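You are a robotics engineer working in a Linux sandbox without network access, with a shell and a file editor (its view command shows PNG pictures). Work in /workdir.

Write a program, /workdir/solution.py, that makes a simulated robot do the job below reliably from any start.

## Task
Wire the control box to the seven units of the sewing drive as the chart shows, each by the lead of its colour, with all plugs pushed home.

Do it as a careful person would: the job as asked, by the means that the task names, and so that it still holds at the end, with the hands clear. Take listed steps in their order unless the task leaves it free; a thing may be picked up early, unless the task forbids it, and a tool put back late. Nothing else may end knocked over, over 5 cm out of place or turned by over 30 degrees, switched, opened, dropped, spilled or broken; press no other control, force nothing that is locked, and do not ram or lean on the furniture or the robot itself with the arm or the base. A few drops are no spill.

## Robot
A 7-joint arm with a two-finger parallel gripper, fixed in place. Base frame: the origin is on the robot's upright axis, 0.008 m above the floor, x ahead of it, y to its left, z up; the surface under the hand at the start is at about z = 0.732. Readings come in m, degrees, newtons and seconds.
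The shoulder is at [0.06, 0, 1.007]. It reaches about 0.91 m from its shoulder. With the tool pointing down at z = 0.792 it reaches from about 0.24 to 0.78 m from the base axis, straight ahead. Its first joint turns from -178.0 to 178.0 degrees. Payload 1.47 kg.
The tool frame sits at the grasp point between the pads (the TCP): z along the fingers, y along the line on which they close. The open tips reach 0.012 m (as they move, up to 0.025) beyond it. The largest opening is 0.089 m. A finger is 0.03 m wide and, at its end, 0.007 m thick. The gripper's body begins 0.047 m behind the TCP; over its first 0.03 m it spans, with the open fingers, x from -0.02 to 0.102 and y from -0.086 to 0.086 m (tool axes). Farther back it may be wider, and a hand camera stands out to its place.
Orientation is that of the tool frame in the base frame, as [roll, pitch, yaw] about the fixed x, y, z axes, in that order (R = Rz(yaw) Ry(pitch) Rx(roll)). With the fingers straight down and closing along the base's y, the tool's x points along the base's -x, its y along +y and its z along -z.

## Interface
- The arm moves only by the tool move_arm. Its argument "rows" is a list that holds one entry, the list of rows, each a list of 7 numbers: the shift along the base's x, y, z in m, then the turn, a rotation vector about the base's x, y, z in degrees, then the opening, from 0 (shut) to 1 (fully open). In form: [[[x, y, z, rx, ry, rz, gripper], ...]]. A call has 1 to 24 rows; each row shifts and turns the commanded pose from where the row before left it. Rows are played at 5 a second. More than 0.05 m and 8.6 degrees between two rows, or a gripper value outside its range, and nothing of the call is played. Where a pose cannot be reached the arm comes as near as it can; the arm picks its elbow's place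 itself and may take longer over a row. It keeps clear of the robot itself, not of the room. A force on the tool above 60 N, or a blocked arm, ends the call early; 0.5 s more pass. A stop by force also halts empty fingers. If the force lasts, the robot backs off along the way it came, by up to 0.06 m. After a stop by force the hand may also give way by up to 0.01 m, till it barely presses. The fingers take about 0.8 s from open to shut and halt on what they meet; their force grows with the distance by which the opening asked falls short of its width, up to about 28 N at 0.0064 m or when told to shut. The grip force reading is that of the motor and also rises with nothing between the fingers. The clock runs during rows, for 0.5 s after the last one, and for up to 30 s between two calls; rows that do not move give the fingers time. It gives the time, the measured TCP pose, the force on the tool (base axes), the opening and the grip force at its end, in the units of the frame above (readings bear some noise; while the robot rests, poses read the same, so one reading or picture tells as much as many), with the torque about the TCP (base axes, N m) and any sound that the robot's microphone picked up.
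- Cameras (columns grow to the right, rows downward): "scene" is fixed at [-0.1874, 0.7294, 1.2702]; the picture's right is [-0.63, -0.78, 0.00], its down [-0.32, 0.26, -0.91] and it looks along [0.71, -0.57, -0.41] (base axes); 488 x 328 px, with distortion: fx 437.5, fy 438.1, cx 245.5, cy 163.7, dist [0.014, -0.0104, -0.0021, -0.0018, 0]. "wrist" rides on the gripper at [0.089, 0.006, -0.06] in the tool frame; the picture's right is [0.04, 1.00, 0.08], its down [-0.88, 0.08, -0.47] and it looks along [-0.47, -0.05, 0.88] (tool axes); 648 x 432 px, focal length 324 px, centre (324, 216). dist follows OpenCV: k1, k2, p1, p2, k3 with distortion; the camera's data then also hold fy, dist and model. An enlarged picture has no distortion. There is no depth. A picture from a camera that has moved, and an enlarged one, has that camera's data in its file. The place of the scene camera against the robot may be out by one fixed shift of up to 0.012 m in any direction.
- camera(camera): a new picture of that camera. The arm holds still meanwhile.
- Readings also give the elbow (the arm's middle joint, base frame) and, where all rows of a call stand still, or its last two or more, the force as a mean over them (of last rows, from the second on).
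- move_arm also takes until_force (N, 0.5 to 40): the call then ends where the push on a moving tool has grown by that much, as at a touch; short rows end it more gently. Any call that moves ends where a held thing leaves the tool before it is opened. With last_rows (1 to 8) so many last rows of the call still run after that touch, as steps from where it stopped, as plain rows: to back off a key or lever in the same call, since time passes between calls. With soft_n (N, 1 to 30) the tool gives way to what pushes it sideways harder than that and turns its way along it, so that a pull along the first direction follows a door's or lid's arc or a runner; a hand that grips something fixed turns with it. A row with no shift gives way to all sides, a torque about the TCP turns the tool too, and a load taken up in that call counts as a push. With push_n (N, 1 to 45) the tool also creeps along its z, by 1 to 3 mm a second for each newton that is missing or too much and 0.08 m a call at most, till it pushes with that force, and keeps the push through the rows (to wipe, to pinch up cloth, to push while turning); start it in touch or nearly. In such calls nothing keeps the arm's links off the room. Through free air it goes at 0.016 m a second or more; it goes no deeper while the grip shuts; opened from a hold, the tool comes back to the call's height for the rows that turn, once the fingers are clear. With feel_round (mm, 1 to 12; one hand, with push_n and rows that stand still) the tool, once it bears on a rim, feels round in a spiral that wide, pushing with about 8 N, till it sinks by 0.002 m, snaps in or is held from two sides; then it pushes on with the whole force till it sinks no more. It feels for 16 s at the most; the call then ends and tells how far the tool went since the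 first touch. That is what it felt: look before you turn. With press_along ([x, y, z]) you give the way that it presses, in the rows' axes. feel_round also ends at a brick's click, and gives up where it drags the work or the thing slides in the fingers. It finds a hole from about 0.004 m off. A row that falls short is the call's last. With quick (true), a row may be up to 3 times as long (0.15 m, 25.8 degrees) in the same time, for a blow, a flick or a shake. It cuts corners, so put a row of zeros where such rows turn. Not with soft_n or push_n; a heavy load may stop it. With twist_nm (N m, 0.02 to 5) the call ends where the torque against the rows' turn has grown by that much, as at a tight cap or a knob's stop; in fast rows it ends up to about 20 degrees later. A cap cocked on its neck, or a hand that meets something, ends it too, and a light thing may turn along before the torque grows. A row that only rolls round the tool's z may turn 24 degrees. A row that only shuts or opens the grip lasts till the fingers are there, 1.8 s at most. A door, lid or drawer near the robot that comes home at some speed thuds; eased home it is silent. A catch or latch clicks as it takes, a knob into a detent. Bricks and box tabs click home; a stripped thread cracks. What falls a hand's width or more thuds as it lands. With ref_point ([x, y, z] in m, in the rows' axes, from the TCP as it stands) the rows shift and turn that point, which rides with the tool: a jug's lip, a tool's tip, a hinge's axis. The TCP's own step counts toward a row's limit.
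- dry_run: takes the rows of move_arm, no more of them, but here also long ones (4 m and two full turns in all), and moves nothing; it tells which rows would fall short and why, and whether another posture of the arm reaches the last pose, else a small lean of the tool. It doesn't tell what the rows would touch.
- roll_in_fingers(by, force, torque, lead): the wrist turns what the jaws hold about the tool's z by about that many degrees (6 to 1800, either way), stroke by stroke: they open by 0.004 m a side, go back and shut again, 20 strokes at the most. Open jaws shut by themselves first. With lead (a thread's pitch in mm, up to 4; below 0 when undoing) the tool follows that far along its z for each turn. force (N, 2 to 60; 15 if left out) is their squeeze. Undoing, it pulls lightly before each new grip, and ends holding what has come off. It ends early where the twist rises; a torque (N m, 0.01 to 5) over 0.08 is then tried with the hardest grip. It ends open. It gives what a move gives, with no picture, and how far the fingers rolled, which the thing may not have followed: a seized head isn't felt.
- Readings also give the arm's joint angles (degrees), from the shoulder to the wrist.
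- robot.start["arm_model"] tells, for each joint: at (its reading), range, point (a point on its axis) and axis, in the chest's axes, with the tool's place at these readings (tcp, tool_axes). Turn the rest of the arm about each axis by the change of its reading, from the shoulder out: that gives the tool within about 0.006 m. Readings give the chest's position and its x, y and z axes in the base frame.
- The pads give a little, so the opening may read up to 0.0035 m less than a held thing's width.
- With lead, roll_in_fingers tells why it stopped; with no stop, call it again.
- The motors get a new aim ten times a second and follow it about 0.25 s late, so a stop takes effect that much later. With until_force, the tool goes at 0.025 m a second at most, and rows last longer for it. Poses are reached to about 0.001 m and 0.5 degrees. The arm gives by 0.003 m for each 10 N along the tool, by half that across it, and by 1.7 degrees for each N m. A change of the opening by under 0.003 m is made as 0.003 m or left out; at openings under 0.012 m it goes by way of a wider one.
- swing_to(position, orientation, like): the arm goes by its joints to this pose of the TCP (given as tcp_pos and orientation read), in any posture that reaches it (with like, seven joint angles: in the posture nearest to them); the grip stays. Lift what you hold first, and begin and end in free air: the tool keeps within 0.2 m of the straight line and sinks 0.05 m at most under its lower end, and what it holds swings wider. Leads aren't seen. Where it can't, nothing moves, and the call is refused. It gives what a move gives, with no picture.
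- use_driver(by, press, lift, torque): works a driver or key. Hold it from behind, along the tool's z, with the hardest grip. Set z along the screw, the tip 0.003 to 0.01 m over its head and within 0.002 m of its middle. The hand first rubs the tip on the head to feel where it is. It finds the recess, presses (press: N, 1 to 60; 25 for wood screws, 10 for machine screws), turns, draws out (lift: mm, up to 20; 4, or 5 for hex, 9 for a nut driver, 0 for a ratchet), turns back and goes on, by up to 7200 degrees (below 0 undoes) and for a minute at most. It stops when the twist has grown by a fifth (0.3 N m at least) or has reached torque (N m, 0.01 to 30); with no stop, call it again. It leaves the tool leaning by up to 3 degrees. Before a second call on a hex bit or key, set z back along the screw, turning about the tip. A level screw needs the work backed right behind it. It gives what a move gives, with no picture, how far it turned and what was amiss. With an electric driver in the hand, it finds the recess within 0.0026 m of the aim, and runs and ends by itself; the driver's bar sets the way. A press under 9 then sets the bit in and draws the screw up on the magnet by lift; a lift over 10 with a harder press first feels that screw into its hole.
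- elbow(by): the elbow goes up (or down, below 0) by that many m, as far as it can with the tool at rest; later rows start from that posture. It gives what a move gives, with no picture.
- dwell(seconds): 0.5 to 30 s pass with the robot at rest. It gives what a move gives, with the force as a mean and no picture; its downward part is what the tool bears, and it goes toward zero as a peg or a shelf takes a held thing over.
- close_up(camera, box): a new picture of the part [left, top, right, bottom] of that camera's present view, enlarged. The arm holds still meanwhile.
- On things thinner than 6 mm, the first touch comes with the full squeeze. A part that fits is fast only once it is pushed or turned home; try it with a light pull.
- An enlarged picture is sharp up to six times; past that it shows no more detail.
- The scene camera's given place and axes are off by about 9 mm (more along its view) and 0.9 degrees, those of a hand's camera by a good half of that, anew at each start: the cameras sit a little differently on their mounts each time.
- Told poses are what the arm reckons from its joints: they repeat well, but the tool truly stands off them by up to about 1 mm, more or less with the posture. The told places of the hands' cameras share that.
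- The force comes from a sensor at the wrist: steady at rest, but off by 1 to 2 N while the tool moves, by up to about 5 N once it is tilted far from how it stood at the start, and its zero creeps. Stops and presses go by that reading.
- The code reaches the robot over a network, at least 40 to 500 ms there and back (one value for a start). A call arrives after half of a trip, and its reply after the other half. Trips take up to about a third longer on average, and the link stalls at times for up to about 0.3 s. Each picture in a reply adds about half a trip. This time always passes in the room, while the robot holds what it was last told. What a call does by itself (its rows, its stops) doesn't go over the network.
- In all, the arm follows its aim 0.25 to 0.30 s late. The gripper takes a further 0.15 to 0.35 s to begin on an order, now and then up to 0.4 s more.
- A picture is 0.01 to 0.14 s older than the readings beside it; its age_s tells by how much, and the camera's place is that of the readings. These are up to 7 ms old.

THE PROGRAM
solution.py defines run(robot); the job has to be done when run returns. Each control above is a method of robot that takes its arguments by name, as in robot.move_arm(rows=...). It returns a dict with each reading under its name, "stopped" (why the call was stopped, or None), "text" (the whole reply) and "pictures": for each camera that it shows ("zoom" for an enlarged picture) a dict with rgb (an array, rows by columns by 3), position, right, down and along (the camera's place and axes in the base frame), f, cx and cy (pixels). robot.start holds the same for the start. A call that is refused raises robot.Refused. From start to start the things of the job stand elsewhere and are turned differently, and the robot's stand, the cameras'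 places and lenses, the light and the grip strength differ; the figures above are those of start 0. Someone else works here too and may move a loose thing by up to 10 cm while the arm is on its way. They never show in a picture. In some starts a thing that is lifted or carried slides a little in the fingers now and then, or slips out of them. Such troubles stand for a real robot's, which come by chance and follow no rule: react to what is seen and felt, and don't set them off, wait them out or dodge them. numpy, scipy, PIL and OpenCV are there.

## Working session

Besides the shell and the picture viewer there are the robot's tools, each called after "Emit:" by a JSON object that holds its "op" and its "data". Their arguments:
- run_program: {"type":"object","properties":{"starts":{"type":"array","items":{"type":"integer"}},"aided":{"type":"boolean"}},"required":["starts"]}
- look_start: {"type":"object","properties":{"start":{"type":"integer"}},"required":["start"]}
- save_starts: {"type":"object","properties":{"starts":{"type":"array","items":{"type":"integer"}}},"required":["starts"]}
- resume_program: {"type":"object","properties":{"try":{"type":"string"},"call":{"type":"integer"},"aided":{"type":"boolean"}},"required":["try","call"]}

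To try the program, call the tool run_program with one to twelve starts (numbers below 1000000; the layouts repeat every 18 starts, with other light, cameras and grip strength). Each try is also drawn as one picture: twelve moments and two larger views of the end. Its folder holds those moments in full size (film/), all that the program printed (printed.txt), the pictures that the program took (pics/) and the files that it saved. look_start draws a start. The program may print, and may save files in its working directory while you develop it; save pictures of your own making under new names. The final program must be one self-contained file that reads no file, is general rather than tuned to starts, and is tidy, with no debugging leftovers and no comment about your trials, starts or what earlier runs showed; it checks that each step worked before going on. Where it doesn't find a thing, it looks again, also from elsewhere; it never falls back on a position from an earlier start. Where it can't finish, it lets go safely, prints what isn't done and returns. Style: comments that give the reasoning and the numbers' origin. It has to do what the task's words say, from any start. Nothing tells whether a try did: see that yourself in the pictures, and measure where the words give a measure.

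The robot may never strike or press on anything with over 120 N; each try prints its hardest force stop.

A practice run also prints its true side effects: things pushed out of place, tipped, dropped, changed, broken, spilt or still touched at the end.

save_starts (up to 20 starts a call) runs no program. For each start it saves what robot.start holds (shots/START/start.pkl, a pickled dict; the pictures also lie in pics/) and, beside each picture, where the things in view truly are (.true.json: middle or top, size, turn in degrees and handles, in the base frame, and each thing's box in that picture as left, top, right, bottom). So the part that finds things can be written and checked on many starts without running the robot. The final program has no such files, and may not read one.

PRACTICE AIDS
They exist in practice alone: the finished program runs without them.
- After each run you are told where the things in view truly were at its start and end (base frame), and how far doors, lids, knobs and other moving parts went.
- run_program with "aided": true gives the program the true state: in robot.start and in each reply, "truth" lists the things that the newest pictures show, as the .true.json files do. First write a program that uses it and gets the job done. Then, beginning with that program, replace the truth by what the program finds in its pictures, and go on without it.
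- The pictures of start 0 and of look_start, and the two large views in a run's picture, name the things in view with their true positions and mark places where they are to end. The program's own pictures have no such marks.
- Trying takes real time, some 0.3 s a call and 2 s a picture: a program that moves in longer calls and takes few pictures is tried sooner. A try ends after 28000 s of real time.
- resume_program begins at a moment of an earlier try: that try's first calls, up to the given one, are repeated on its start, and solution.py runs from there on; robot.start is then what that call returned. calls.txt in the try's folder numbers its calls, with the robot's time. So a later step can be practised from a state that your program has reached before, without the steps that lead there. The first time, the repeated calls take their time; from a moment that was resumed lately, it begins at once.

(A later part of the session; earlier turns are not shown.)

```bash
cd /workdir && cat src/h_job.py
```

```text
class Job:
    def __init__(self, robot):
        self.arm = Arm(robot)
        self.sockets, self.loose = [], {}
        self.mistaken, self.failed = [], []   # things that were no plugs after all, and grasps that came to nothing
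        self.bench = self.hand = self.palette = self.layout = None

    # Looking

    def overview(self):
        """Pictures from straight above that cover the bench, taken from the end that the hand is nearer to."""
        above = np.array([*self.arm.aim[:2], max(self.arm.aim[2], self.bench.origin[2] + 0.16)])
        self.arm.travel(self.arm.within_reach(above, hand_axes(self.arm.side), 0.02), lean=UPRIGHT)
        self.arm.opening = FULL_OPENING   # out of the camera's way
        way = 1 if self.bench.locate(self.arm.aim)[0] > 0 else -1
        views = []
        for left in (0.33, 0.0, -0.33):
            self.arm.aim_camera(self.bench.at(way * left, 0.16, 0), 0.37, 0, 2)
            views.append(self.arm.look())
        return views

    def plugs_in(self, scene, socket):
        """The plugs of a socket's lead in a picture, but for any that is in a socket."""
        plugs = scene.plugs(socket.colour, socket.kind)
        for other in self.sockets:
            if (other.filled or other.half_in) and other.colour == socket.colour:
                seen_at = scene.view.on_plane(scene.view.pixel(other.place - self.bench.inward * 0.016), self.bench.at(0, 0, 0.006))
                plugs = [plug for plug in plugs if np.linalg.norm(plug.middle - seen_at) > 0.025]
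        return plugs

    def check_seated(self, socket, scenes):
        """Whether a plug is in the socket, and how far: a tug on a cord may have pulled it out again."""
        home = Plug(socket.colour, socket.kind, self.bench.size).at(socket.place - self.bench.inward * 0.014 * self.bench.size, self.bench.facing)
        scenes, socket.half_in = [scene for scene in scenes if scene.view.shows(socket.place, 5)], None
        if not (scenes or not self.open_sockets() or socket.misses and not socket.filled):
            return
        for last_look in (not scenes, True):
            if last_look:
                self.arm.aim_camera(socket.place - self.bench.inward * 0.06, 0.3, 0, 10)
                scenes.append(Scene(self.arm.look(), self.bench, self.palette))
            fits = [scene.fit(home, (-2, 0, 2), np.arange(-0.012, 0.0031, 0.0005), np.linspace(-0.002, 0.002, 9)) for scene in scenes]
            log("seated" if socket.filled else "seatedno", socket.name, socket.colour, [(round(f.score, 2), round(float((f.middle - home.middle) @ home.ahead) * 1e3, 1)) for f in fits])  # DEV
            # A plug scores over 0.6 and an empty socket under 0.25. These pictures place a plug to within 2 mm.
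            gap = min(((home.middle - plug.middle) @ home.ahead for plug in fits if plug.score > 0.42), default=np.inf)
            # A cord across its front makes it seem to stand out, so each time that it is pushed home anew it is trusted further.
            if socket.filled and gap < 0.0035 * (1 + socket.doubts):
                return
            if last_look or not socket.filled:
                break
        if socket.filled: log("UNSEATED", socket.name)  # DEV
        socket.filled, socket.doubts = False, socket.doubts + socket.filled
        if gap < np.inf and max(plug.score for plug in fits) > 0.55 and socket.waits < 3 and not socket.empty:
            socket.half_in = home.at(home.middle - home.ahead * gap, home.pointing)

    def is_mistaken(self, plug):
        return any(p.colour == plug.colour and np.linalg.norm(p.middle - plug.middle) < 0.012 for p in self.mistaken)

    def take_stock(self, views):
        scenes = [Scene(view, self.bench, self.palette) for view in views]
        self.layout, self.loose = Layout(self.bench), {}
        for scene in scenes:
            self.layout.add(scene)
        for socket in self.sockets:
            self.check_seated(socket, scenes)
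        self.bench.plugged = [self.bench.locate(s.place)[0] for s in self.sockets if s.filled]
        for colour, socket in {s.colour: s for s in self.open_sockets()}.items():
            kept, wanted = [], len(self.open_sockets(colour))
            for plug in sorted((p for scene in scenes for p in self.plugs_in(scene, socket)), key=lambda p: -p.score):
                if plug.score > 0.55 and not self.is_mistaken(plug) and all(np.linalg.norm(plug.middle - p.middle) > 0.02 for p in kept):
                    kept.append(plug)
            if len(kept) < wanted:
                # A plug that is in a gap, under other leads or over the edge is where its cord ends.
                end = self.layout.far_end(colour, kept[0].middle if kept else socket.mate.place)
                if end:
                    kept.append(Plug(colour, socket.kind, self.bench.size).at(*end))
            self.loose[colour] = kept[:wanted]
        log("stock", {c: [(*self.bench.locate(p.middle)[:2].round(3).tolist(), round(wrap(p.pointing - self.bench.facing)), round(p.score, 2)) for p in ps] for c, ps in self.loose.items()})  # DEV

    def look_closely(self, colour_socket, middle, side):
        """The plug near a place, from a hand's width above it. None if there is none."""
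        # The camera stands 0.089 from the hand's axis. It should look down steeply, and not from behind the faces.
        left, out, _ = self.bench.locate(middle - heading(side) * 0.035)
        target = self.bench.at(left, max(out, 0.05, 0.082 * heading(side) @ self.bench.inward), 0)
        twist = np.clip(wrap(side - bearing(target)), -165, 165)
        side = bearing(target) + twist
        for tilt in range(0, 41, 10):   # leaning outward lengthens the reach
            lean = heading(-90 - twist) * tilt
            axes = hand_axes(side, lean)
            place = target + axes[:, 2] * 0.135 / axes[2, 2]
            if self.arm.spare_reach(place, axes) > 0.005:
                break
        self.arm.travel(self.arm.within_reach(place, axes), side, lean, 0.02)
        for zoom in (2.4, 1.3):
            scene = Scene(self.arm.look(middle, zoom), self.bench, self.palette)
            self.layout.add(scene, newer=True)
            plugs = [plug for plug in self.plugs_in(scene, colour_socket) if plug.score > 0.45]
            log("close", colour_socket.colour, [(self.bench.locate(p.middle).round(4).tolist(), round(wrap(p.pointing - self.bench.facing)), round(p.score, 2), p.roll) for p in plugs])  # DEV
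            if plugs:
                return max(plugs, key=lambda plug: plug.score - 3 * np.linalg.norm(plug.middle - middle))
        return None

    def feel_bench(self):
        """The bench's height, by a touch on a bare patch."""
        left, out, _ = np.moveaxis(self.bench.locate(self.layout.grid), -1, 0)
        merit = np.minimum(self.layout.room(), 0.035) - 0.02 * np.abs(left) - 0.05 * np.abs(out - 0.14) - (np.abs(out - 0.18) > 0.1)
        spot = self.layout.grid[np.unravel_index(merit.argmax(), merit.shape)]
        self.arm.travel(spot + UP * 0.06, self.bench.facing, UPRIGHT, 0.018)
        self.arm.move(spot + UP * 0.036)
        if self.arm.move(spot + UP * 0.005, until_force=3):
            raise Trouble("the bench is not where the pictures put it")
        self.arm.ease()
        top = self.arm.place[2] - TIP - 0.0006
        log("bench felt", top - self.bench.origin[2])  # DEV
        self.arm.shift(UP * 0.06)
        return top

    # Choosing

    def open_sockets(self, colour=None):
        return [s for s in self.sockets if not s.filled and colour in (None, s.colour)]

    def choose(self):
        """The next plug and its socket.

        Leads near the faces go first, before cords hang over them. A lead's left end goes to its left
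        socket, and of the two ends the one goes first that shoves the other less: the cords are stiff.
        """
        options = []
        for colour, plugs in self.loose.items():
            sockets = sorted(self.open_sockets(colour), key=lambda s: s.place @ self.bench.left)
            plugs = sorted(plugs, key=lambda p: (p.middle + 0.03 * p.ahead) @ self.bench.left)
            if len(plugs) == 1 and len(sockets) == 2:
                sockets = [sockets[int(plugs[0].ahead @ self.bench.left > 0)]]
            nearest = min((self.bench.locate(p.middle)[1] for p in plugs), default=0)
            for plug, socket in zip(plugs, sockets):
                push = sum(np.linalg.norm(p.middle - plug.middle) - np.linalg.norm(p.middle - socket.place) for p in plugs if p is not plug)
                cost = nearest + 0.1 * self.bench.locate(plug.middle)[1] + 0.05 * max(push, -0.3 * push) - 0.1 * socket.mate.filled + 0.1 * socket.waits + 0.01 * socket.misses
                # A socket that is only reached by way of its mate goes first of all, while there is room beside that.
                if len(sockets) == 2:
                    cost += (pitch_for(self.arm, self.bench, socket.mate) is None) - (pitch_for(self.arm, self.bench, socket) is None)
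                if socket.misses < 12:
                    options.append((cost, plug, socket))
        return min(options, key=lambda option: option[0])[1:] if options else (None, None)

    # Making room

    def spot_merit(self, plug, socket, middles, pointings):
        """How good these places are for a plug to be picked up from."""
        spine = middles[:, None] + np.linspace(-0.028, 0.028, 7)[:, None] * heading(pointings)[:, None]
        _, out, _ = np.moveaxis(self.bench.locate(spine), -1, 0)
        merit = np.minimum(self.layout.room(plug.colour)[self.layout.cells(spine)].min(1), 0.03)
        if socket.turns:
            # Upright loops in its cord have rolled it, and they go when the lead is stretched. Rolling it by hand needs room.
            ends = [socket.mate.place] if socket.mate.filled else [other.middle for other in self.loose[plug.colour]]
            end = max(ends, key=lambda place: np.linalg.norm(place - plug.middle), default=plug.middle)
            merit += 0.3 * np.minimum(np.linalg.norm(middles - end, axis=1), SLACK + 0.1) + 0.15 * np.minimum(out.min(1), 0.22)
        merit -= np.maximum(0, 0.085 - out.min(1)) + 2 * np.maximum(0, out.max(1) - self.bench.depth + 0.04)
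        merit -= np.maximum(0, np.linalg.norm((middles - self.arm.shoulder)[:, :2], axis=1) - 0.67)
        merit -= 0.002 * np.maximum(0, np.abs(wrap(pointings - bearing(middles))) - 150)
        return merit

    def within_slack(self, socket, places, length):
        mate = socket.mate
        return np.linalg.norm(places - mate.place, axis=1) < length if mate.filled else np.ones(len(places), bool)

    def failures_at(self, point, radius):
        return sum(np.linalg.norm((grasp.point - point)[:2]) < radius for grasp in self.failed)

    def relocate(self, grasp, height, pivot, shift, turn_by):
        """Grip a lead and lay it elsewhere. Returns whether it got there."""
        if not self.hand.take(grasp, 0.6 * grasp.width, height) or self.arm.width < grasp.closing + 0.0013:
            self.hand.let_go(grasp.opening, -grasp.way_in)
        elif self.hand.set_down(grasp, pivot, shift, turn_by):
            return True
        self.failed.append(grasp)
        return False

    def move_by_body(self, plug, socket):
        """Lay the plug where the fingers have room. Returns where to look for it, or None if it cannot be had by its body."""
        options = []
        for along in (0, 0.008, 0.014, 0.02, -0.008, -0.016) if plug.score else ():
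            grasps = (body_grasp(self.bench, plug, plug.middle + along * plug.ahead, plug.pointing + back, pitch, roll)
                      for pitch, roll in attitudes((0, 15, 30), 24) for back in (0, 180))
            grasp = next((g for g in grasps if g.possible(self.arm)), None)
            if grasp and (along >= 0 or grasp.pitch == 0):
                clutter = grasp.clutter(self.layout, plug.colour)
                options.append((clutter + 2500 * abs(along) + 3 * abs(grasp.roll) + 250 * self.failures_at(grasp.point, 0.005), clutter, grasp))
        cost, clutter, grasp = min(options, key=lambda option: option[0], default=(np.inf, 0, None))
        if cost > 500 + 400 * socket.misses:
            return None
        # The cord should trail straight behind the plug, or it would push the plug about once that is let go.
        trailing = np.unwrap([plug.pointing] + [way for _, way, _ in self.layout.follow(plug)[:16]], period=360).mean()
        steps = np.arange(-0.14, 0.141, 0.01)
        ahead, aside, turn_by = (a.ravel() for a in np.meshgrid(steps, steps, np.arange(-160.0, 161.0, 20.0)))
        shifts = ahead[:, None] * heading(trailing) + aside[:, None] * heading(trailing + 90)
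        askew = np.abs(plug.pointing + turn_by - trailing - np.degrees(np.arctan2(aside, ahead + 0.15)))
        merit = self.spot_merit(plug, socket, plug.middle + shifts, plug.pointing + turn_by) - 0.06 * np.hypot(ahead, aside) - 0.1 * np.maximum(0, -ahead)
        merit -= 1e-4 * askew + 1e-3 * np.maximum(0, askew - 70) + (np.hypot(ahead, aside) < 0.015)
        merit -= ~self.within_slack(socket, plug.middle + shifts, SLACK + 0.03)
        merit -= np.abs(wrap(grasp.side - bearing(grasp.place)) + turn_by + bearing(grasp.place) - bearing(grasp.place + shifts)) > 165
        best = merit.argmax()
        log("by body", cost, clutter, float((grasp.point - plug.middle) @ plug.ahead), self.bench.locate(plug.middle + shifts[best]), turn_by[best], merit[best])  # DEV
        over_cords = clutter > 12 and abs(grasp.roll) <= 4 and not grasp.pitch
        if self.relocate(grasp, CORD * over_cords, plug.middle, shifts[best], turn_by[best]):
            return plug.middle + shifts[best], plug.pointing + turn_by[best]
        return plug.middle, plug.pointing

    def best_pull(self, plug, socket, trail, index):
        """For a grip at this point of the cord: the merit of the best pull, its shift and turn, and where it leaves the plug."""
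        ways, lengths = (a.ravel() for a in np.meshgrid(np.arange(0, 360, 15), np.arange(0.04, 0.23, 0.02)))
        shifts = heading(ways) * lengths[:, None]
        # Each piece of the cord follows the one before it.
        chain = np.array([point for point, _, _ in trail[index::-4]] + [plug.middle])
        links = np.linalg.norm(np.diff(chain, axis=0), axis=1)
        chains, drawn = np.repeat(chain[None], len(shifts), 0), np.zeros(len(shifts))
        for _ in range(30):
            chains[:, 0] += shifts / 30
            for k, link in enumerate(links):
                gap = chains[:, k + 1] - chains[:, k]
                chains[:, k + 1] = chains[:, k] + gap * link / np.linalg.norm(gap, axis=1, keepdims=True)
            drawn += np.linalg.norm(gap, axis=1) - link
        pointings, trailing = bearing(chains[:, -1] - chains[:, -2]), bearing(chains[:, 1] - chains[:, 0])
        _, out, _ = self.bench.locate(chains[:, 0]).T
        merit = self.spot_merit(plug, socket, chains[:, -1], pointings) - 0.05 * lengths - 0.3 * (np.linalg.norm(chains[:, -1] - plug.middle, axis=1) < 0.03)
        # It is a gain to get the plug out from under the leads that cross it or its cord.
        line = np.array([plug.middle + plug.ahead * along for along in np.arange(0.025, -0.021, -0.005)] + [point for point, _, _ in trail[:index]])
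        crossed = np.cumsum(self.layout.taken(plug.colour)[self.layout.cells(line)])
        merit += 0.003 * np.minimum(np.interp(drawn, 0.005 * np.arange(len(line)), crossed), 10)
        merit -= (out < 0.08) | (out > self.bench.depth - 0.04) | ~self.within_slack(socket, chains[:, 0], SLACK - 0.005 * index)
        merit -= np.linalg.norm((chains[:, 0] - self.arm.shoulder)[:, :2], axis=1) > 0.68
        # The rest of the cord is stiff enough to shove the other plug about, and a plug in a gap only comes straight out.
        merit -= (0.05 if socket.mate.filled else 0.2) * np.maximum(0, -shifts @ heading(trail[min(index + 10, len(trail) - 1)][1]))
        if self.bench.locate(plug.shoulder + plug.ahead * plug.pin)[1] < 0 and plug.ahead @ self.bench.inward > 0.5:
            merit -= np.abs(shifts @ self.bench.left)
        best = merit.argmax()
        return merit[best], shifts[best], np.clip(wrap(trailing[best] - trail[index][1]), -60, 60), (chains[best, -1], pointings[best])

    def move_by_cord(self, plug, socket):
        """Draw the plug into the open by its cord. Returns where to look for it, or None if the cord cannot be had."""
        trail, options = self.layout.follow(plug), []
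        for index in range(4, len(trail), 2):
            point, way, seen = trail[index]
            point = np.array([*point[:2], self.bench.origin[2] + CORD / 2])
            grasps = (Grasp(self.bench, point, way + back, CORD + 0.003, 0, roll) for _, roll in attitudes((0,), 12) for back in (0, 180))
            grasp = next((g for g in grasps if seen and g.possible(self.arm)), None)
            if grasp:
                cost = 3e-4 * index + 1e-3 * abs(grasp.roll) + 4e-4 * grasp.clutter(self.layout, plug.colour) + 0.05 * self.failures_at(point, 0.025)
                # Toward a socket the cord rises off the bench, and is not where it seems to be.
                options.append((cost + 0.004 * max(0, index - 60) * socket.mate.filled, index, grasp))
        pulls = [(*self.best_pull(plug, socket, trail, index), cost, grasp) for cost, index, grasp in sorted(options)[:8]]
        pulls = [pull for pull in pulls if pull[0] > -0.9]
        if not pulls:
            return None
        merit, shift, turn_by, end, cost, grasp = max(pulls, key=lambda pull: pull[0] - pull[4])
        twist = wrap(grasp.side - bearing(grasp.place))
        turn_by = np.clip(turn_by, -150 - twist, 150 - twist)
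        log("by cord", self.bench.locate(grasp.point), shift @ self.bench.basis.T, self.bench.locate(end[0]), turn_by, merit, cost)  # DEV
        return end if self.relocate(grasp, 0.0, grasp.point, shift, turn_by) else (plug.middle, plug.pointing)

    def covered(self, plug):
        """The area in square millimetres of other leads that lie over the plug."""
        along, aside = np.arange(-plug.length / 2 - 0.006, plug.length / 2 + plug.pin, 0.001), np.arange(-0.003, 0.0031, 0.001)
        cells = self.layout.cells(plug.middle + along[:, None, None] * plug.ahead + aside[:, None] * plug.across)
        other = sum(layer[cells] * (along[:, None] < plug.length / 2 - 0.002 if name == "white" else 1)
                    for name, layer in self.layout.maps.items() if name != plug.colour)
        return int(np.sum(other > 0.5))

    def station_for(self, socket):
        """The socket itself or, if it is out of reach for a grip taken on the bench, a free one of its kind."""
        return next((s for s in (socket, socket.mate, *self.sockets)
                     if s.kind == socket.kind and not s.filled and pitch_for(self.arm, self.bench, s)), None)

    def grasp_for(self, plug, socket, least_pitch):
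        """The grasp for plugging in, or None if there is no room for it."""
        options = attitudes({least_pitch, max(least_pitch, 17)}, 0 if plug.kind == "flat" else 16)
        if socket.stumbles > 1 and plug.kind != "flat":   # a roll of 12 degrees keeps one finger or the other above a cord
            options.insert(0, (least_pitch, 12 * (-1) ** socket.stumbles))
        grasps = (plug_grasp(self.bench, plug.laid_flat(), pitch, roll) for pitch, roll in options)
        grasp = next((g for g in grasps if g.possible(self.arm)), None)
        log("plan", least_pitch, plug.roll == 90, grasp and (grasp.pitch, grasp.roll, grasp.clutter(self.layout, plug.colour)), self.covered(plug))  # DEV
        # A cord along a whole finger makes about 130 square millimetres. Mostly it rolls aside, or can be drawn aside.
        return grasp if grasp and grasp.clutter(self.layout, plug.colour) <= 200 + 20 * socket.misses else None

    def roll_for(self, plug, socket):
        """The first and last grasp for rolling a flat plug off its narrow side, or None if there is no room.

        Past 55 degrees the knuckles would meet the bench. In case the cord is twisted, the tries go either way in turn.
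        """
        sleeve = plug.middle - plug.ahead * (plug.length / 2 + 0.0175)
        for way in (-1) ** socket.turns * np.array([1, -1]):
            for side, sign in ((plug.pointing, way), (plug.pointing + 180, -way)):
                first, last = Grasp(self.bench, sleeve, side, 0.009, 0, -24 * sign), Grasp(self.bench, sleeve, side, 0.006, 0, 53 * sign)
                if first.possible(self.arm) and last.possible(self.arm) and first.clutter(self.layout, plug.colour) < 60 + 20 * socket.misses:
                    return first, last
        return None

    def find_again(self, plug, socket):
        """A plug that has been moved to about this place: as it is seen from close by, or else where it seems to be."""
        seen = self.look_closely(socket, plug.middle, plug.pointing)
        if seen is None:
            self.take_stock(self.overview())
            plug = min(self.loose[socket.colour], key=lambda p: np.linalg.norm(p.middle - plug.middle), default=None)
            seen = plug and self.look_closely(socket, plug.middle, plug.pointing)
        return seen, plug

    def make_room(self, plug, socket, cord_first):
        """Bring a plug into the open. Returns it where it should lie now, or None if neither it nor its cord can be had."""
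        for way in (self.move_by_body, self.move_by_cord)[::-1 if cord_first else 1]:
            moved = way(plug, socket)
            if moved:
                return plug.at(*moved)
        return None

    def wire(self, plug, socket):
        """One attempt at a socket: free the plug if need be, pick it up and plug it in. Returns whether it is home."""
        station = self.station_for(socket)
        if station is None:
            return False
        seen, fumbles, felt_on_edge = self.look_closely(socket, plug.middle, plug.pointing), 0, False
        for attempt in range(socket.misses, socket.misses + 6):
            if seen is None and plug.score > 0:
                self.mistaken.append(plug)
                return False
            plug = seen or plug
            covered = self.covered(plug) >= 12 + 6 * attempt
            ready = seen and fumbles < 2 and not covered
            on_edge = plug.roll == 90 or felt_on_edge
            socket.turns, felt_on_edge = socket.turns + on_edge, False
            # For a flat plug on its narrow side, the lead is stretched first. Two tries at rolling it follow.
            if ready and on_edge and socket.turns % 3 != 1 and (grasps := self.roll_for(plug, socket)):
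                self.hand.roll_over(*grasps)
            elif ready and not on_edge and (grasp := self.grasp_for(plug, socket, pitch_for(self.arm, self.bench, station))):
                # A kink in its own cord goes wherever the plug is laid. A flat plug can be held above that.
                height = 0.8 * CORD * (socket.stumbles > 1 and plug.kind == "flat")
                down = self.hand.take(grasp, height + 0.0025, height)
                socket.stumbles += not down
                plug = plug.laid_flat()
                if down and self.hand.holds_corners(plug):
                    grasp = self.hand.square_up(plug, grasp, station)
                if down and self.hand.holds(plug):
                    return self.hand.plug_in(plug, grasp, socket, station)
                felt_on_edge = plug.kind == "flat" and down and 0.009 < self.arm.width < 0.019
                self.hand.let_go(grasp.opening + 0.003, -grasp.way_in)
                # A wrong grip is worth a second try on the spot; a place where the fingers do not get down is not.
                fumbles += 0 if felt_on_edge else 2 - down
            else:
                # What lies under other leads is drawn out by its cord. Every third time the other way goes first.
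                plug, fumbles = self.make_room(plug, socket, covered != (attempt % 3 == 2)), 0
            seen, plug = self.find_again(plug, socket) if plug else (None, None)
            if plug is None:
                break
        return False

    def prepare(self):
        """Find the sockets, read the chart and measure the bench. Returns pictures of the leads."""
        survey = Survey(self.arm)
        survey.run()
        self.bench = survey.bench
        views = self.overview()
        self.bench.find_edge(views)
        self.palette = Palette(self.bench, views)
        self.take_stock(views)
        depth = self.bench.depth
        survey.adjust(self.feel_bench())
        self.bench, self.sockets = survey.bench, survey.sockets()
        self.bench.depth = depth
        self.hand = Hand(self.arm, self.bench)
        return [view.correct(self.arm.fix) for view in views]

    def next_step(self, views):
        """See how things stand and work on one socket. Returns False when there is nothing left to try."""
        self.take_stock(views)
        dump(f"stock{self.arm.reading['time']:06.0f}", (views, self.bench, self.palette, [(s.name, s.place, s.colour, s.kind, s.filled) for s in self.sockets]))  # DEV
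        if self.arm.reading["time"] > 2800: return False  # DEV
        plug, socket = next(((s.half_in, s) for s in self.sockets if s.half_in), None) or self.choose()
        if plug is None:
            return False
        log("=====", self.arm.reading["time"], socket.name, socket.colour)  # DEV
        self.hand.tug = min(8 + 2 * socket.misses, 14)
        try:
            socket.filled = self.hand.reseat(plug, socket) if socket.half_in else self.wire(plug, socket)
        finally:
            # A socket that was missed steps back till another one is done, which may have made room.
            socket.misses, socket.waits = socket.misses + (not socket.filled), socket.waits + 1
            for other in self.sockets if socket.filled else ():
                other.waits = 0
        return True

    def run(self):
        views = self.prepare()
        for _ in range(60):
            try:
                if not self.next_step(views or self.overview()):
                    break
            except Caught as caught:
                self.hand.get_clear(*caught.args)
            views = None


def run(robot):
    job = Job(robot)
    try:
        job.run()
    except (Trouble, Caught, robot.Refused) as trouble:
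        print("Stopped:", "the hand met something" if isinstance(trouble, Caught) else trouble)
        if job.hand:
            job.arm.note_pose()
            job.hand.get_clear(job.arm.aim, job.arm.side, job.arm.lean)
    if not job.sockets:
        print("Not done: no lead is plugged in.")
    for socket in job.open_sockets():
        print(f"Not done: the {socket.colour} lead is not in {socket.name}.")
```

```bash
cd /workdir && cat src/g_hand.py
```

```text
MOST_PUSH = 37   # newtons: under a harder level push the wrist gives way
# Where a hole is felt for, in steps to the left and up. The middle comes again once the face's depth is known.
SPOTS = (((0, 0), (0, -1), (0, 1), (0, 0)),
         ((0, 0), (0, -2), (0, 2), (1, 0), (-1, 0), (0, 0)),
         ((1, 1), (-1, 1), (1, -1), (-1, -1), (0, -3), (0, 3)))


class Hand:
    """The handwork: picking up, laying down and plugging in."""

    def __init__(self, arm, bench):
        self.arm, self.bench = arm, bench
        self.tug = 8   # the pull in newtons at which a lead counts as caught

    def take(self, grasp, leeway, aim=0.0):
        """Lower the fingers round a thing to `aim` over the bench. They close if they get lower than `leeway`; returns whether they did."""
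        arm = self.arm
        arm.move(grasp.place - grasp.way_in * 0.045 + UP * 0.03, grasp.side, grasp.lean, grasp.opening)
        arm.move(grasp.place - grasp.way_in * 0.045)
        arm.zero_force()
        arm.engaged = True
        for spreads in range(3):
            arm.move(grasp.place + grasp.way_in * (-aim or 0.004), until_force=3)
            height = (arm.place - grasp.place)[2]
            if not aim + 0.0022 < height < 0.009 or spreads == 2:
                break
            # A finger stands on another lead: draw that aside by opening, and come down anew.
            log("spread", height)  # DEV
            arm.shift(UP * (arm.force[2] - 2.5) * 0.0003)
            arm.grip(grasp.opening + 0.026 - 0.001 * min(abs(grasp.roll), 16))
            arm.shift(-grasp.way_in * 0.006)
            arm.grip(grasp.opening)
        if height > leeway:
            log("take", grasp.pitch, grasp.roll, aim, "height", height, "width", 0, "wanted", grasp.width)  # DEV
            return False
        if abs(grasp.roll) > 10 and not aim:
            # The lower finger comes off the bench as it closes, so the hand can follow it down.
            arm.grip(grasp.width + 0.002)
            arm.shift(grasp.way_in * 0.004, until_force=3)
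        if arm.reading["stopped"]:
            arm.ease()
            arm.shift(UP * 0.0004)
        arm.grip(grasp.closing)
        log("take", grasp.pitch, grasp.roll, aim, "height", height, "width", arm.width, "wanted", grasp.width)  # DEV
        return True

    def holds_corners(self, plug):
        return plug.kind == "flat" and plug.width + 0.001 < self.arm.width < np.hypot(plug.width, plug.height) + 0.0005

    def holds(self, plug):
        return abs(self.arm.width - plug.width) <= 0.001 or self.holds_corners(plug)

    def inspect(self, hold):
        """Correct a hold by a picture of the plug in the fingers. Returns whether the plug was made out."""
        arm = self.arm
        view = arm.look(arm.place + arm.axes @ hold.shoulder, 4)
        dump(f"hand{arm.reading['time']:06.0f}", (view, arm.place, arm.axes, hold.shoulder, hold.ahead, hold.plug, arm.width))  # DEV
        return hold.measure(view, arm.place, arm.axes, arm.width)

    def square_up(self, plug, grasp, socket):
        """For a flat plug that stands on a corner: if the hand can't roll that far at the socket, take it anew with a lean. Returns the grasp."""
        arm = self.arm
        hold = Hold.from_bench(plug, grasp, arm.place, arm.width)
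        if self.inspect(hold) and not hold.seat(arm, self.bench, socket):
            leant = plug_grasp(self.bench, plug.at(plug.middle + UP * 0.002, plug.pointing), grasp.pitch, np.clip(-hold.roll, -24, 24))
            if leant.possible(arm):
                arm.grip(grasp.opening + 0.003)
                arm.shift(UP * 0.03, until_force=5)
                self.take(leant, 0.004)
                return leant
        return grasp

    def let_go(self, opening, away=UP, height=0.135):
        """Open and rise. A loop of cord that hangs on a finger slides off once the hand is turned, high over its sockets."""
        arm = self.arm
        arm.grip(opening)
        arm.engaged = False
        free, way = arm.shift(away * 0.03, until_force=5), -np.copysign(1, arm.side - bearing(arm.aim))
        for _ in range(8):
            if not free:
                log("SNAG", arm.force)  # DEV
                left, out, up = self.bench.locate(arm.aim + unit(arm.force * (1, 1, 0) + self.bench.inward) * 0.035)
                twist = np.clip(arm.side - bearing(arm.aim) + 50 * way * (up > 0.12), -165, 165)
                arm.ease()
                arm.move(self.bench.at(left, max(out, 0.08), up), bearing(arm.aim) + twist, until_force=8)
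                height = 0.28
            place = np.array([*arm.aim[:2], self.bench.origin[2] + height])
            free = arm.move(arm.within_reach(place, arm.aim_axes), until_force=5)
            if free:
                break

    def get_clear(self, place, side, lean):
        """After a move that met something: go back the same way, lay down what is held, and rise."""
        arm = self.arm
        log("CAUGHT", arm.force)  # DEV
        arm.ease()
        arm.move(place, side, lean, until_force=10)
        if arm.width > arm.opening + 0.0015:
            arm.move(np.array([*arm.aim[:2], self.bench.origin[2] + TIP]), until_force=3)
        self.let_go(0.04, height=0.28)

    def set_down(self, grasp, pivot, shift, turn_by):
        """Carry what was gripped over the other leads and lay it down. If it is caught, lay it half way back and return False."""
        arm = self.arm
        start, side = arm.aim, arm.side
        end = pivot + shift + turn(UP, turn_by) @ (grasp.place - pivot)
        arm.shift(-grasp.way_in * 0.05, until_force=self.tug)
        free = arm.move(end + UP * 0.052, side + turn_by, until_force=self.tug)
        if not free:
            log("HELD FAST", arm.width)  # DEV
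            end = np.array([*(arm.aim + start)[:2] / 2, end[2]])
            arm.move(end + UP * 0.052, (side + arm.side) / 2, until_force=self.tug + 4)
        arm.move(np.array([*end[:2], min(start[2], end[2] + 0.006) + 0.001]), until_force=3)
        self.let_go(grasp.opening + 0.004, height=0.135 if free else 0.28)
        return free

    def roll_over(self, first, last):
        """Roll a plug about its own axis, from the attitude of one grasp on its sleeve into that of another.

        The bends that its cord has taken would roll it back. Lifted high and laid down again, the cord takes new ones.
        """
        arm = self.arm
        if not (self.take(first, 0.004) and arm.width > 0.002 and arm.shift(UP * 0.025, until_force=self.tug)):
            self.let_go(first.opening, -first.way_in)
            return
        arm.move(last.place + UP * 0.025, lean=last.lean)
        arm.zero_force()
        arm.move(arm.within_reach(last.place + UP * 0.25 - heading(last.side) * 0.06, last.axes), until_force=self.tug)
        arm.move(last.place + UP * 0.025, until_force=self.tug)
        arm.move(last.place, until_force=3)
        log("rolled", last.roll, (arm.place - last.place)[2], arm.width)  # DEV
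        self.let_go(last.opening, -last.way_in)

    def put_back(self, hold):
        """Draw the plug back from the faces and lay it down."""
        arm = self.arm
        left, out, _ = self.bench.locate(arm.aim)
        if out < 0.07:
            arm.shift(-self.bench.inward * 0.03, until_force=30)
        arm.ease()
        if arm.width > 0.002:
            lean = leaning(np.clip(hold.pitch, 0, 35), np.clip(hold.roll, -35, 35))
            low = arm.within_reach(self.bench.at(left, max(out, 0.12), TIP - 0.002), hand_axes(arm.side), 0.03)
            arm.move(low + UP * 0.055, lean=lean, until_force=8)
            arm.move(np.array([*arm.aim[:2], low[2]]), until_force=3)
            arm.shift(UP * 0.002)
        self.let_go(0.025)

    def press(self, home, force, least_gap):
        """Push toward `home` in small steps. Returns whether the plug stood the force before the gap had closed so far.

        The arm sags sideways as it pushes, which would cock the plug in the fingers. So each step also gives
        way to the force from the side, which would also jam the pin in its hole.
        """
        arm, inward = self.arm, self.bench.inward
        line, stalled, snapped = arm.place, 0, "snap" in arm.heard
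        prof = []  # DEV
        for _ in range(45):
            strayed = arm.place - line
            aside = arm.force * 0.00035 - (strayed - np.clip(strayed, -0.003, 0.003))
            if not arm.shift(inward * min(0.0015, (force + arm.force @ inward) * 0.0004) + aside - inward * (aside @ inward)):
                return True
            push = -arm.force @ inward
            prof.append("%.1f:%.0f(%.0f,%.0f)%s" % ((home - arm.place) @ inward * 1e3, push, arm.force @ self.bench.left, arm.force[2], "S" * ("snap" in arm.heard)))  # DEV
            if "snap" in arm.heard and not snapped:   # the catch takes a millimetre or two short of the stop
                force, snapped = min(force, push + 8), True
            stalled = stalled + 1 if push > min(force - 2, MOST_PUSH - 4) else 0
            if stalled >= (1 if snapped else 3) or (home - arm.place) @ inward < least_gap:
                break
        log("profile", *prof, ((arm.place - home) @ self.bench.basis.T * 1e3).round(1))  # DEV
        return stalled > 0

    def carry(self, place, lean):
        """Bring the plug there, pointing at the faces. If a loop catches on it, try again high up, where that slides off."""
        arm = self.arm
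        start, side = arm.aim, arm.side
        if arm.move(place, self.bench.facing, lean, until_force=self.tug) or arm.width < 0.005:
            return arm.width >= 0.005
        log("CARRY HIGH", arm.width, arm.force)  # DEV
        arm.move((start + arm.aim) / 2, (side + arm.side) / 2, until_force=self.tug + 4)
        arm.move(arm.within_reach(arm.aim + UP * 0.13, arm.aim_axes), until_force=5)
        above = arm.within_reach(np.array([*place[:2], arm.aim[2]]), hand_axes(self.bench.facing, lean))
        return arm.move(above, self.bench.facing, lean, until_force=self.tug) and arm.move(place, until_force=self.tug)

    def find_hole(self, hold, home, roll, spots):
        """Start the pin in its hole. Its tapered nose finds that from 1.4 mm off, so the spots to try lie 1.8 mm apart."""
        arm, inward, pin = self.arm, self.bench.inward, hold.plug.pin
        start, face = home - inward * (pin + 0.004), pin + 0.0017
        arm.move(start + UP * 0.015, lean=leaning(hold.pitch, roll))
        arm.move(start - inward * 0.001)
        for left, up in spots:
            arm.move(start + 0.0018 * (left * self.bench.left + up * UP))
            if not arm.engaged:
                arm.zero_force()
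                arm.engaged, arm.heard = True, ""
            if not self.press(home, 6, pin - 0.003):
                return True
            # A tight hole takes a firmer push. On the face that would only slide the plug in the fingers, so the nose must be in.
            gap = (home - arm.place) @ inward
            if gap < face - 0.0012 and not self.press(arm.place, 15, -0.0009):
                return True
            face = max(face, gap)
            arm.shift(-inward * 0.008)
        return False

    def offer(self, hold, socket):
        """Bring the plug to the socket and start its pin in the hole. Returns the hand's place for having it home, or None."""
        arm, inward, plug = self.arm, self.bench.inward, hold.plug
        home, roll = hold.seat(arm, self.bench, socket) or hold.seat(arm, self.bench, socket, -1.0)
        log("plug in", socket.name, socket.colour, hold.shoulder, hold.pitch, roll)  # DEV
        # Each round of tries begins with a look at the plug, which may have shifted in the fingers.
        for spots in SPOTS:
            arm.engaged = False
            if not self.carry(home - inward * 0.055 + UP * 0.027, leaning(hold.pitch, roll)) or not self.holds(plug):
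                log("CARRY FAILED", arm.width, arm.reading["stopped"])  # DEV
                return None
            if not self.inspect(hold) or hold.pitch < -1:
                return None
            hold.pitch = max(hold.pitch, LEAST_PITCH - 3)   # the hole forgives a few degrees
            seat = hold.seat(arm, self.bench, socket) or hold.seat(arm, self.bench, socket, 0.004)
            if seat is None:
                return None
            home, roll = seat
            if self.find_hole(hold, home, roll, spots):
                return home if self.holds(plug) else None
            arm.shift(-inward * 0.01)
        return None

    def regrip(self, hold, new, opening, closing=0.0):
        """Change the grip on a plug whose pin is far enough in to bear it."""
        arm = self.arm
        arm.ease()
        shoulder = arm.place + arm.axes @ hold.shoulder
        lean = leaning(new.pitch, new.roll)
        arm.grip(opening)
        arm.move(shoulder - hand_axes(self.bench.facing, lean) @ new.shoulder, self.bench.facing, lean, step=0.008)
        arm.grip(closing)
        log("regrip", arm.width, arm.force)  # DEV
        return new

    def lean_at(self, hold, station, socket):
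        """Get a leaning grip on a flat plug, for a socket that is otherwise out of reach.

        The bench leaves the fingers no room for that, so the plug is stuck half way into a nearer
        socket and taken anew across its corners, which lie about 35 degrees from level.
        """
        home = self.offer(hold, station)
        if home is None:
            return None
        self.press(home, 7, 0.005)
        hold = self.regrip(hold, Hold.by_corner(hold.plug, 0.005, 0, 22, 33 * socket.outward), 0.023)
        self.arm.shift(-self.bench.inward * 0.04, step=0.003)
        self.arm.shift(UP * 0.03 - self.bench.inward * 0.02)
        return hold if self.arm.width > hold.plug.width else None

    def push_from_behind(self, hold, socket, opening):
        """For a plug that slides in the fingers before it is home: close them behind its body and push on that."""
        arm, plug = self.arm, hold.plug
        log("REAR PUSH")  # DEV
        # How far it has slid is not known, so take it to be hardly in, and feel forward for the body.
        gap = (socket.place - arm.place - arm.axes @ hold.shoulder) @ self.bench.inward
        hold.shoulder = hold.shoulder + hold.ahead * (gap - plug.pin + 0.001)
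        behind = Hold.by_corner(plug, 0.028 * plug.size, 0.0025, hold.pitch, -np.degrees(np.arcsin(arm.aim_axes[2, 1])))
        self.regrip(hold, behind, opening, 0.008)
        home = socket.place - arm.aim_axes @ behind.shoulder
        self.press(home, 5, -0.004)
        arm.grip(0.0)
        self.press(home, 20 if "snap" in arm.heard else MOST_PUSH, -0.005)
        arm.ease()

    def push_home(self, hold, socket):
        """Put the held plug into the socket, push it till it snaps in, and let go. Returns whether it did."""
        arm, opening = self.arm, hold.plug.width + 0.0075
        home, socket.empty = self.offer(hold, socket), False
        if home is None:
            self.put_back(hold)
            return False
        firm = self.press(home, MOST_PUSH, max(-0.003, 0.0015 - hold.overhang))
        arm.ease()
        if "snap" not in arm.heard and (home - arm.place) @ self.bench.inward > 0.6 * hold.plug.pin:   # it is jammed in the mouth
            self.put_back(hold)
            return False
        if "snap" not in arm.heard:   # a plug that the grip holds askew snaps in as it is let go
            arm.grip(opening)
        if not (firm and "snap" in arm.heard):
            self.push_from_behind(hold, socket, opening)
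        log("RESULT", socket.name, socket.colour, "snap" in arm.heard)  # DEV
        self.release(opening)
        return "snap" in arm.heard

    def release(self, opening):
        """Leave a plug in its socket, by a way that passes its neighbours and the housing."""
        fingers = self.arm.axes[:, 2]
        self.let_go(opening, unit(UP - fingers) if abs(self.arm.axes[2, 1]) < 0.1 else -fingers)

    def plug_in(self, plug, grasp, socket, station):
        """Put the plug that has just been gripped into the socket, by way of a station if need be. Returns whether it snapped home."""
        arm, inward = self.arm, self.bench.inward
        hold = Hold.from_bench(plug, grasp, arm.place, arm.width)
        arm.shift(-grasp.way_in * 0.06 - inward * max(0.0, 0.06 - self.bench.locate(arm.aim)[1]) * 0.5, until_force=self.tug)
        arm.opening = 0.0   # off the bench, the full squeeze
        reaching = hold if station is socket else self.lean_at(hold, station, socket)
        if reaching is None:
            self.put_back(hold)
            return False
        return self.push_home(reaching, socket)

    def reseat(self, plug, socket):
        """Pull at a plug that may be only half in its socket, and plug it in anew if it comes. Returns whether it is home."""
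        arm, opening = self.arm, plug.width + 0.009
        pitch = pitch_for(arm, self.bench, socket)
        hold = Hold.by_corner(plug, 0.0055, 0.003, pitch, 0.0) if pitch else Hold.by_corner(plug, 0.005, 0, 22, 33 * socket.outward)
        home, roll = hold.seat(arm, self.bench, socket) or hold.seat(arm, self.bench, socket, -1.0)
        lean = leaning(hold.pitch, roll)
        place, axes = home + plug.shoulder - socket.place, hand_axes(self.bench.facing, lean)
        arm.travel(arm.within_reach(place + UP * 0.1, axes), self.bench.facing, lean, opening)
        arm.move(place - axes[:, 2] * 0.025)
        if arm.move(place, until_force=5):
            arm.engaged, arm.heard = True, ""
            arm.grip(0.0)
        log("RESEAT", arm.width, arm.force)  # DEV
        if not plug.width - 0.002 < arm.width < plug.width + 0.005:
            socket.empty = arm.width < 0.002
            self.release(opening)
            return False
        if arm.shift(-self.bench.inward * 0.028, until_force=20) and self.holds(plug):
            return self.push_home(hold, socket)
        # It holds fast. A last push makes sure that this is not just a tight hole.
        arm.ease()
        self.push_from_behind(hold, socket, opening)
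        self.release(opening)
        return True
```

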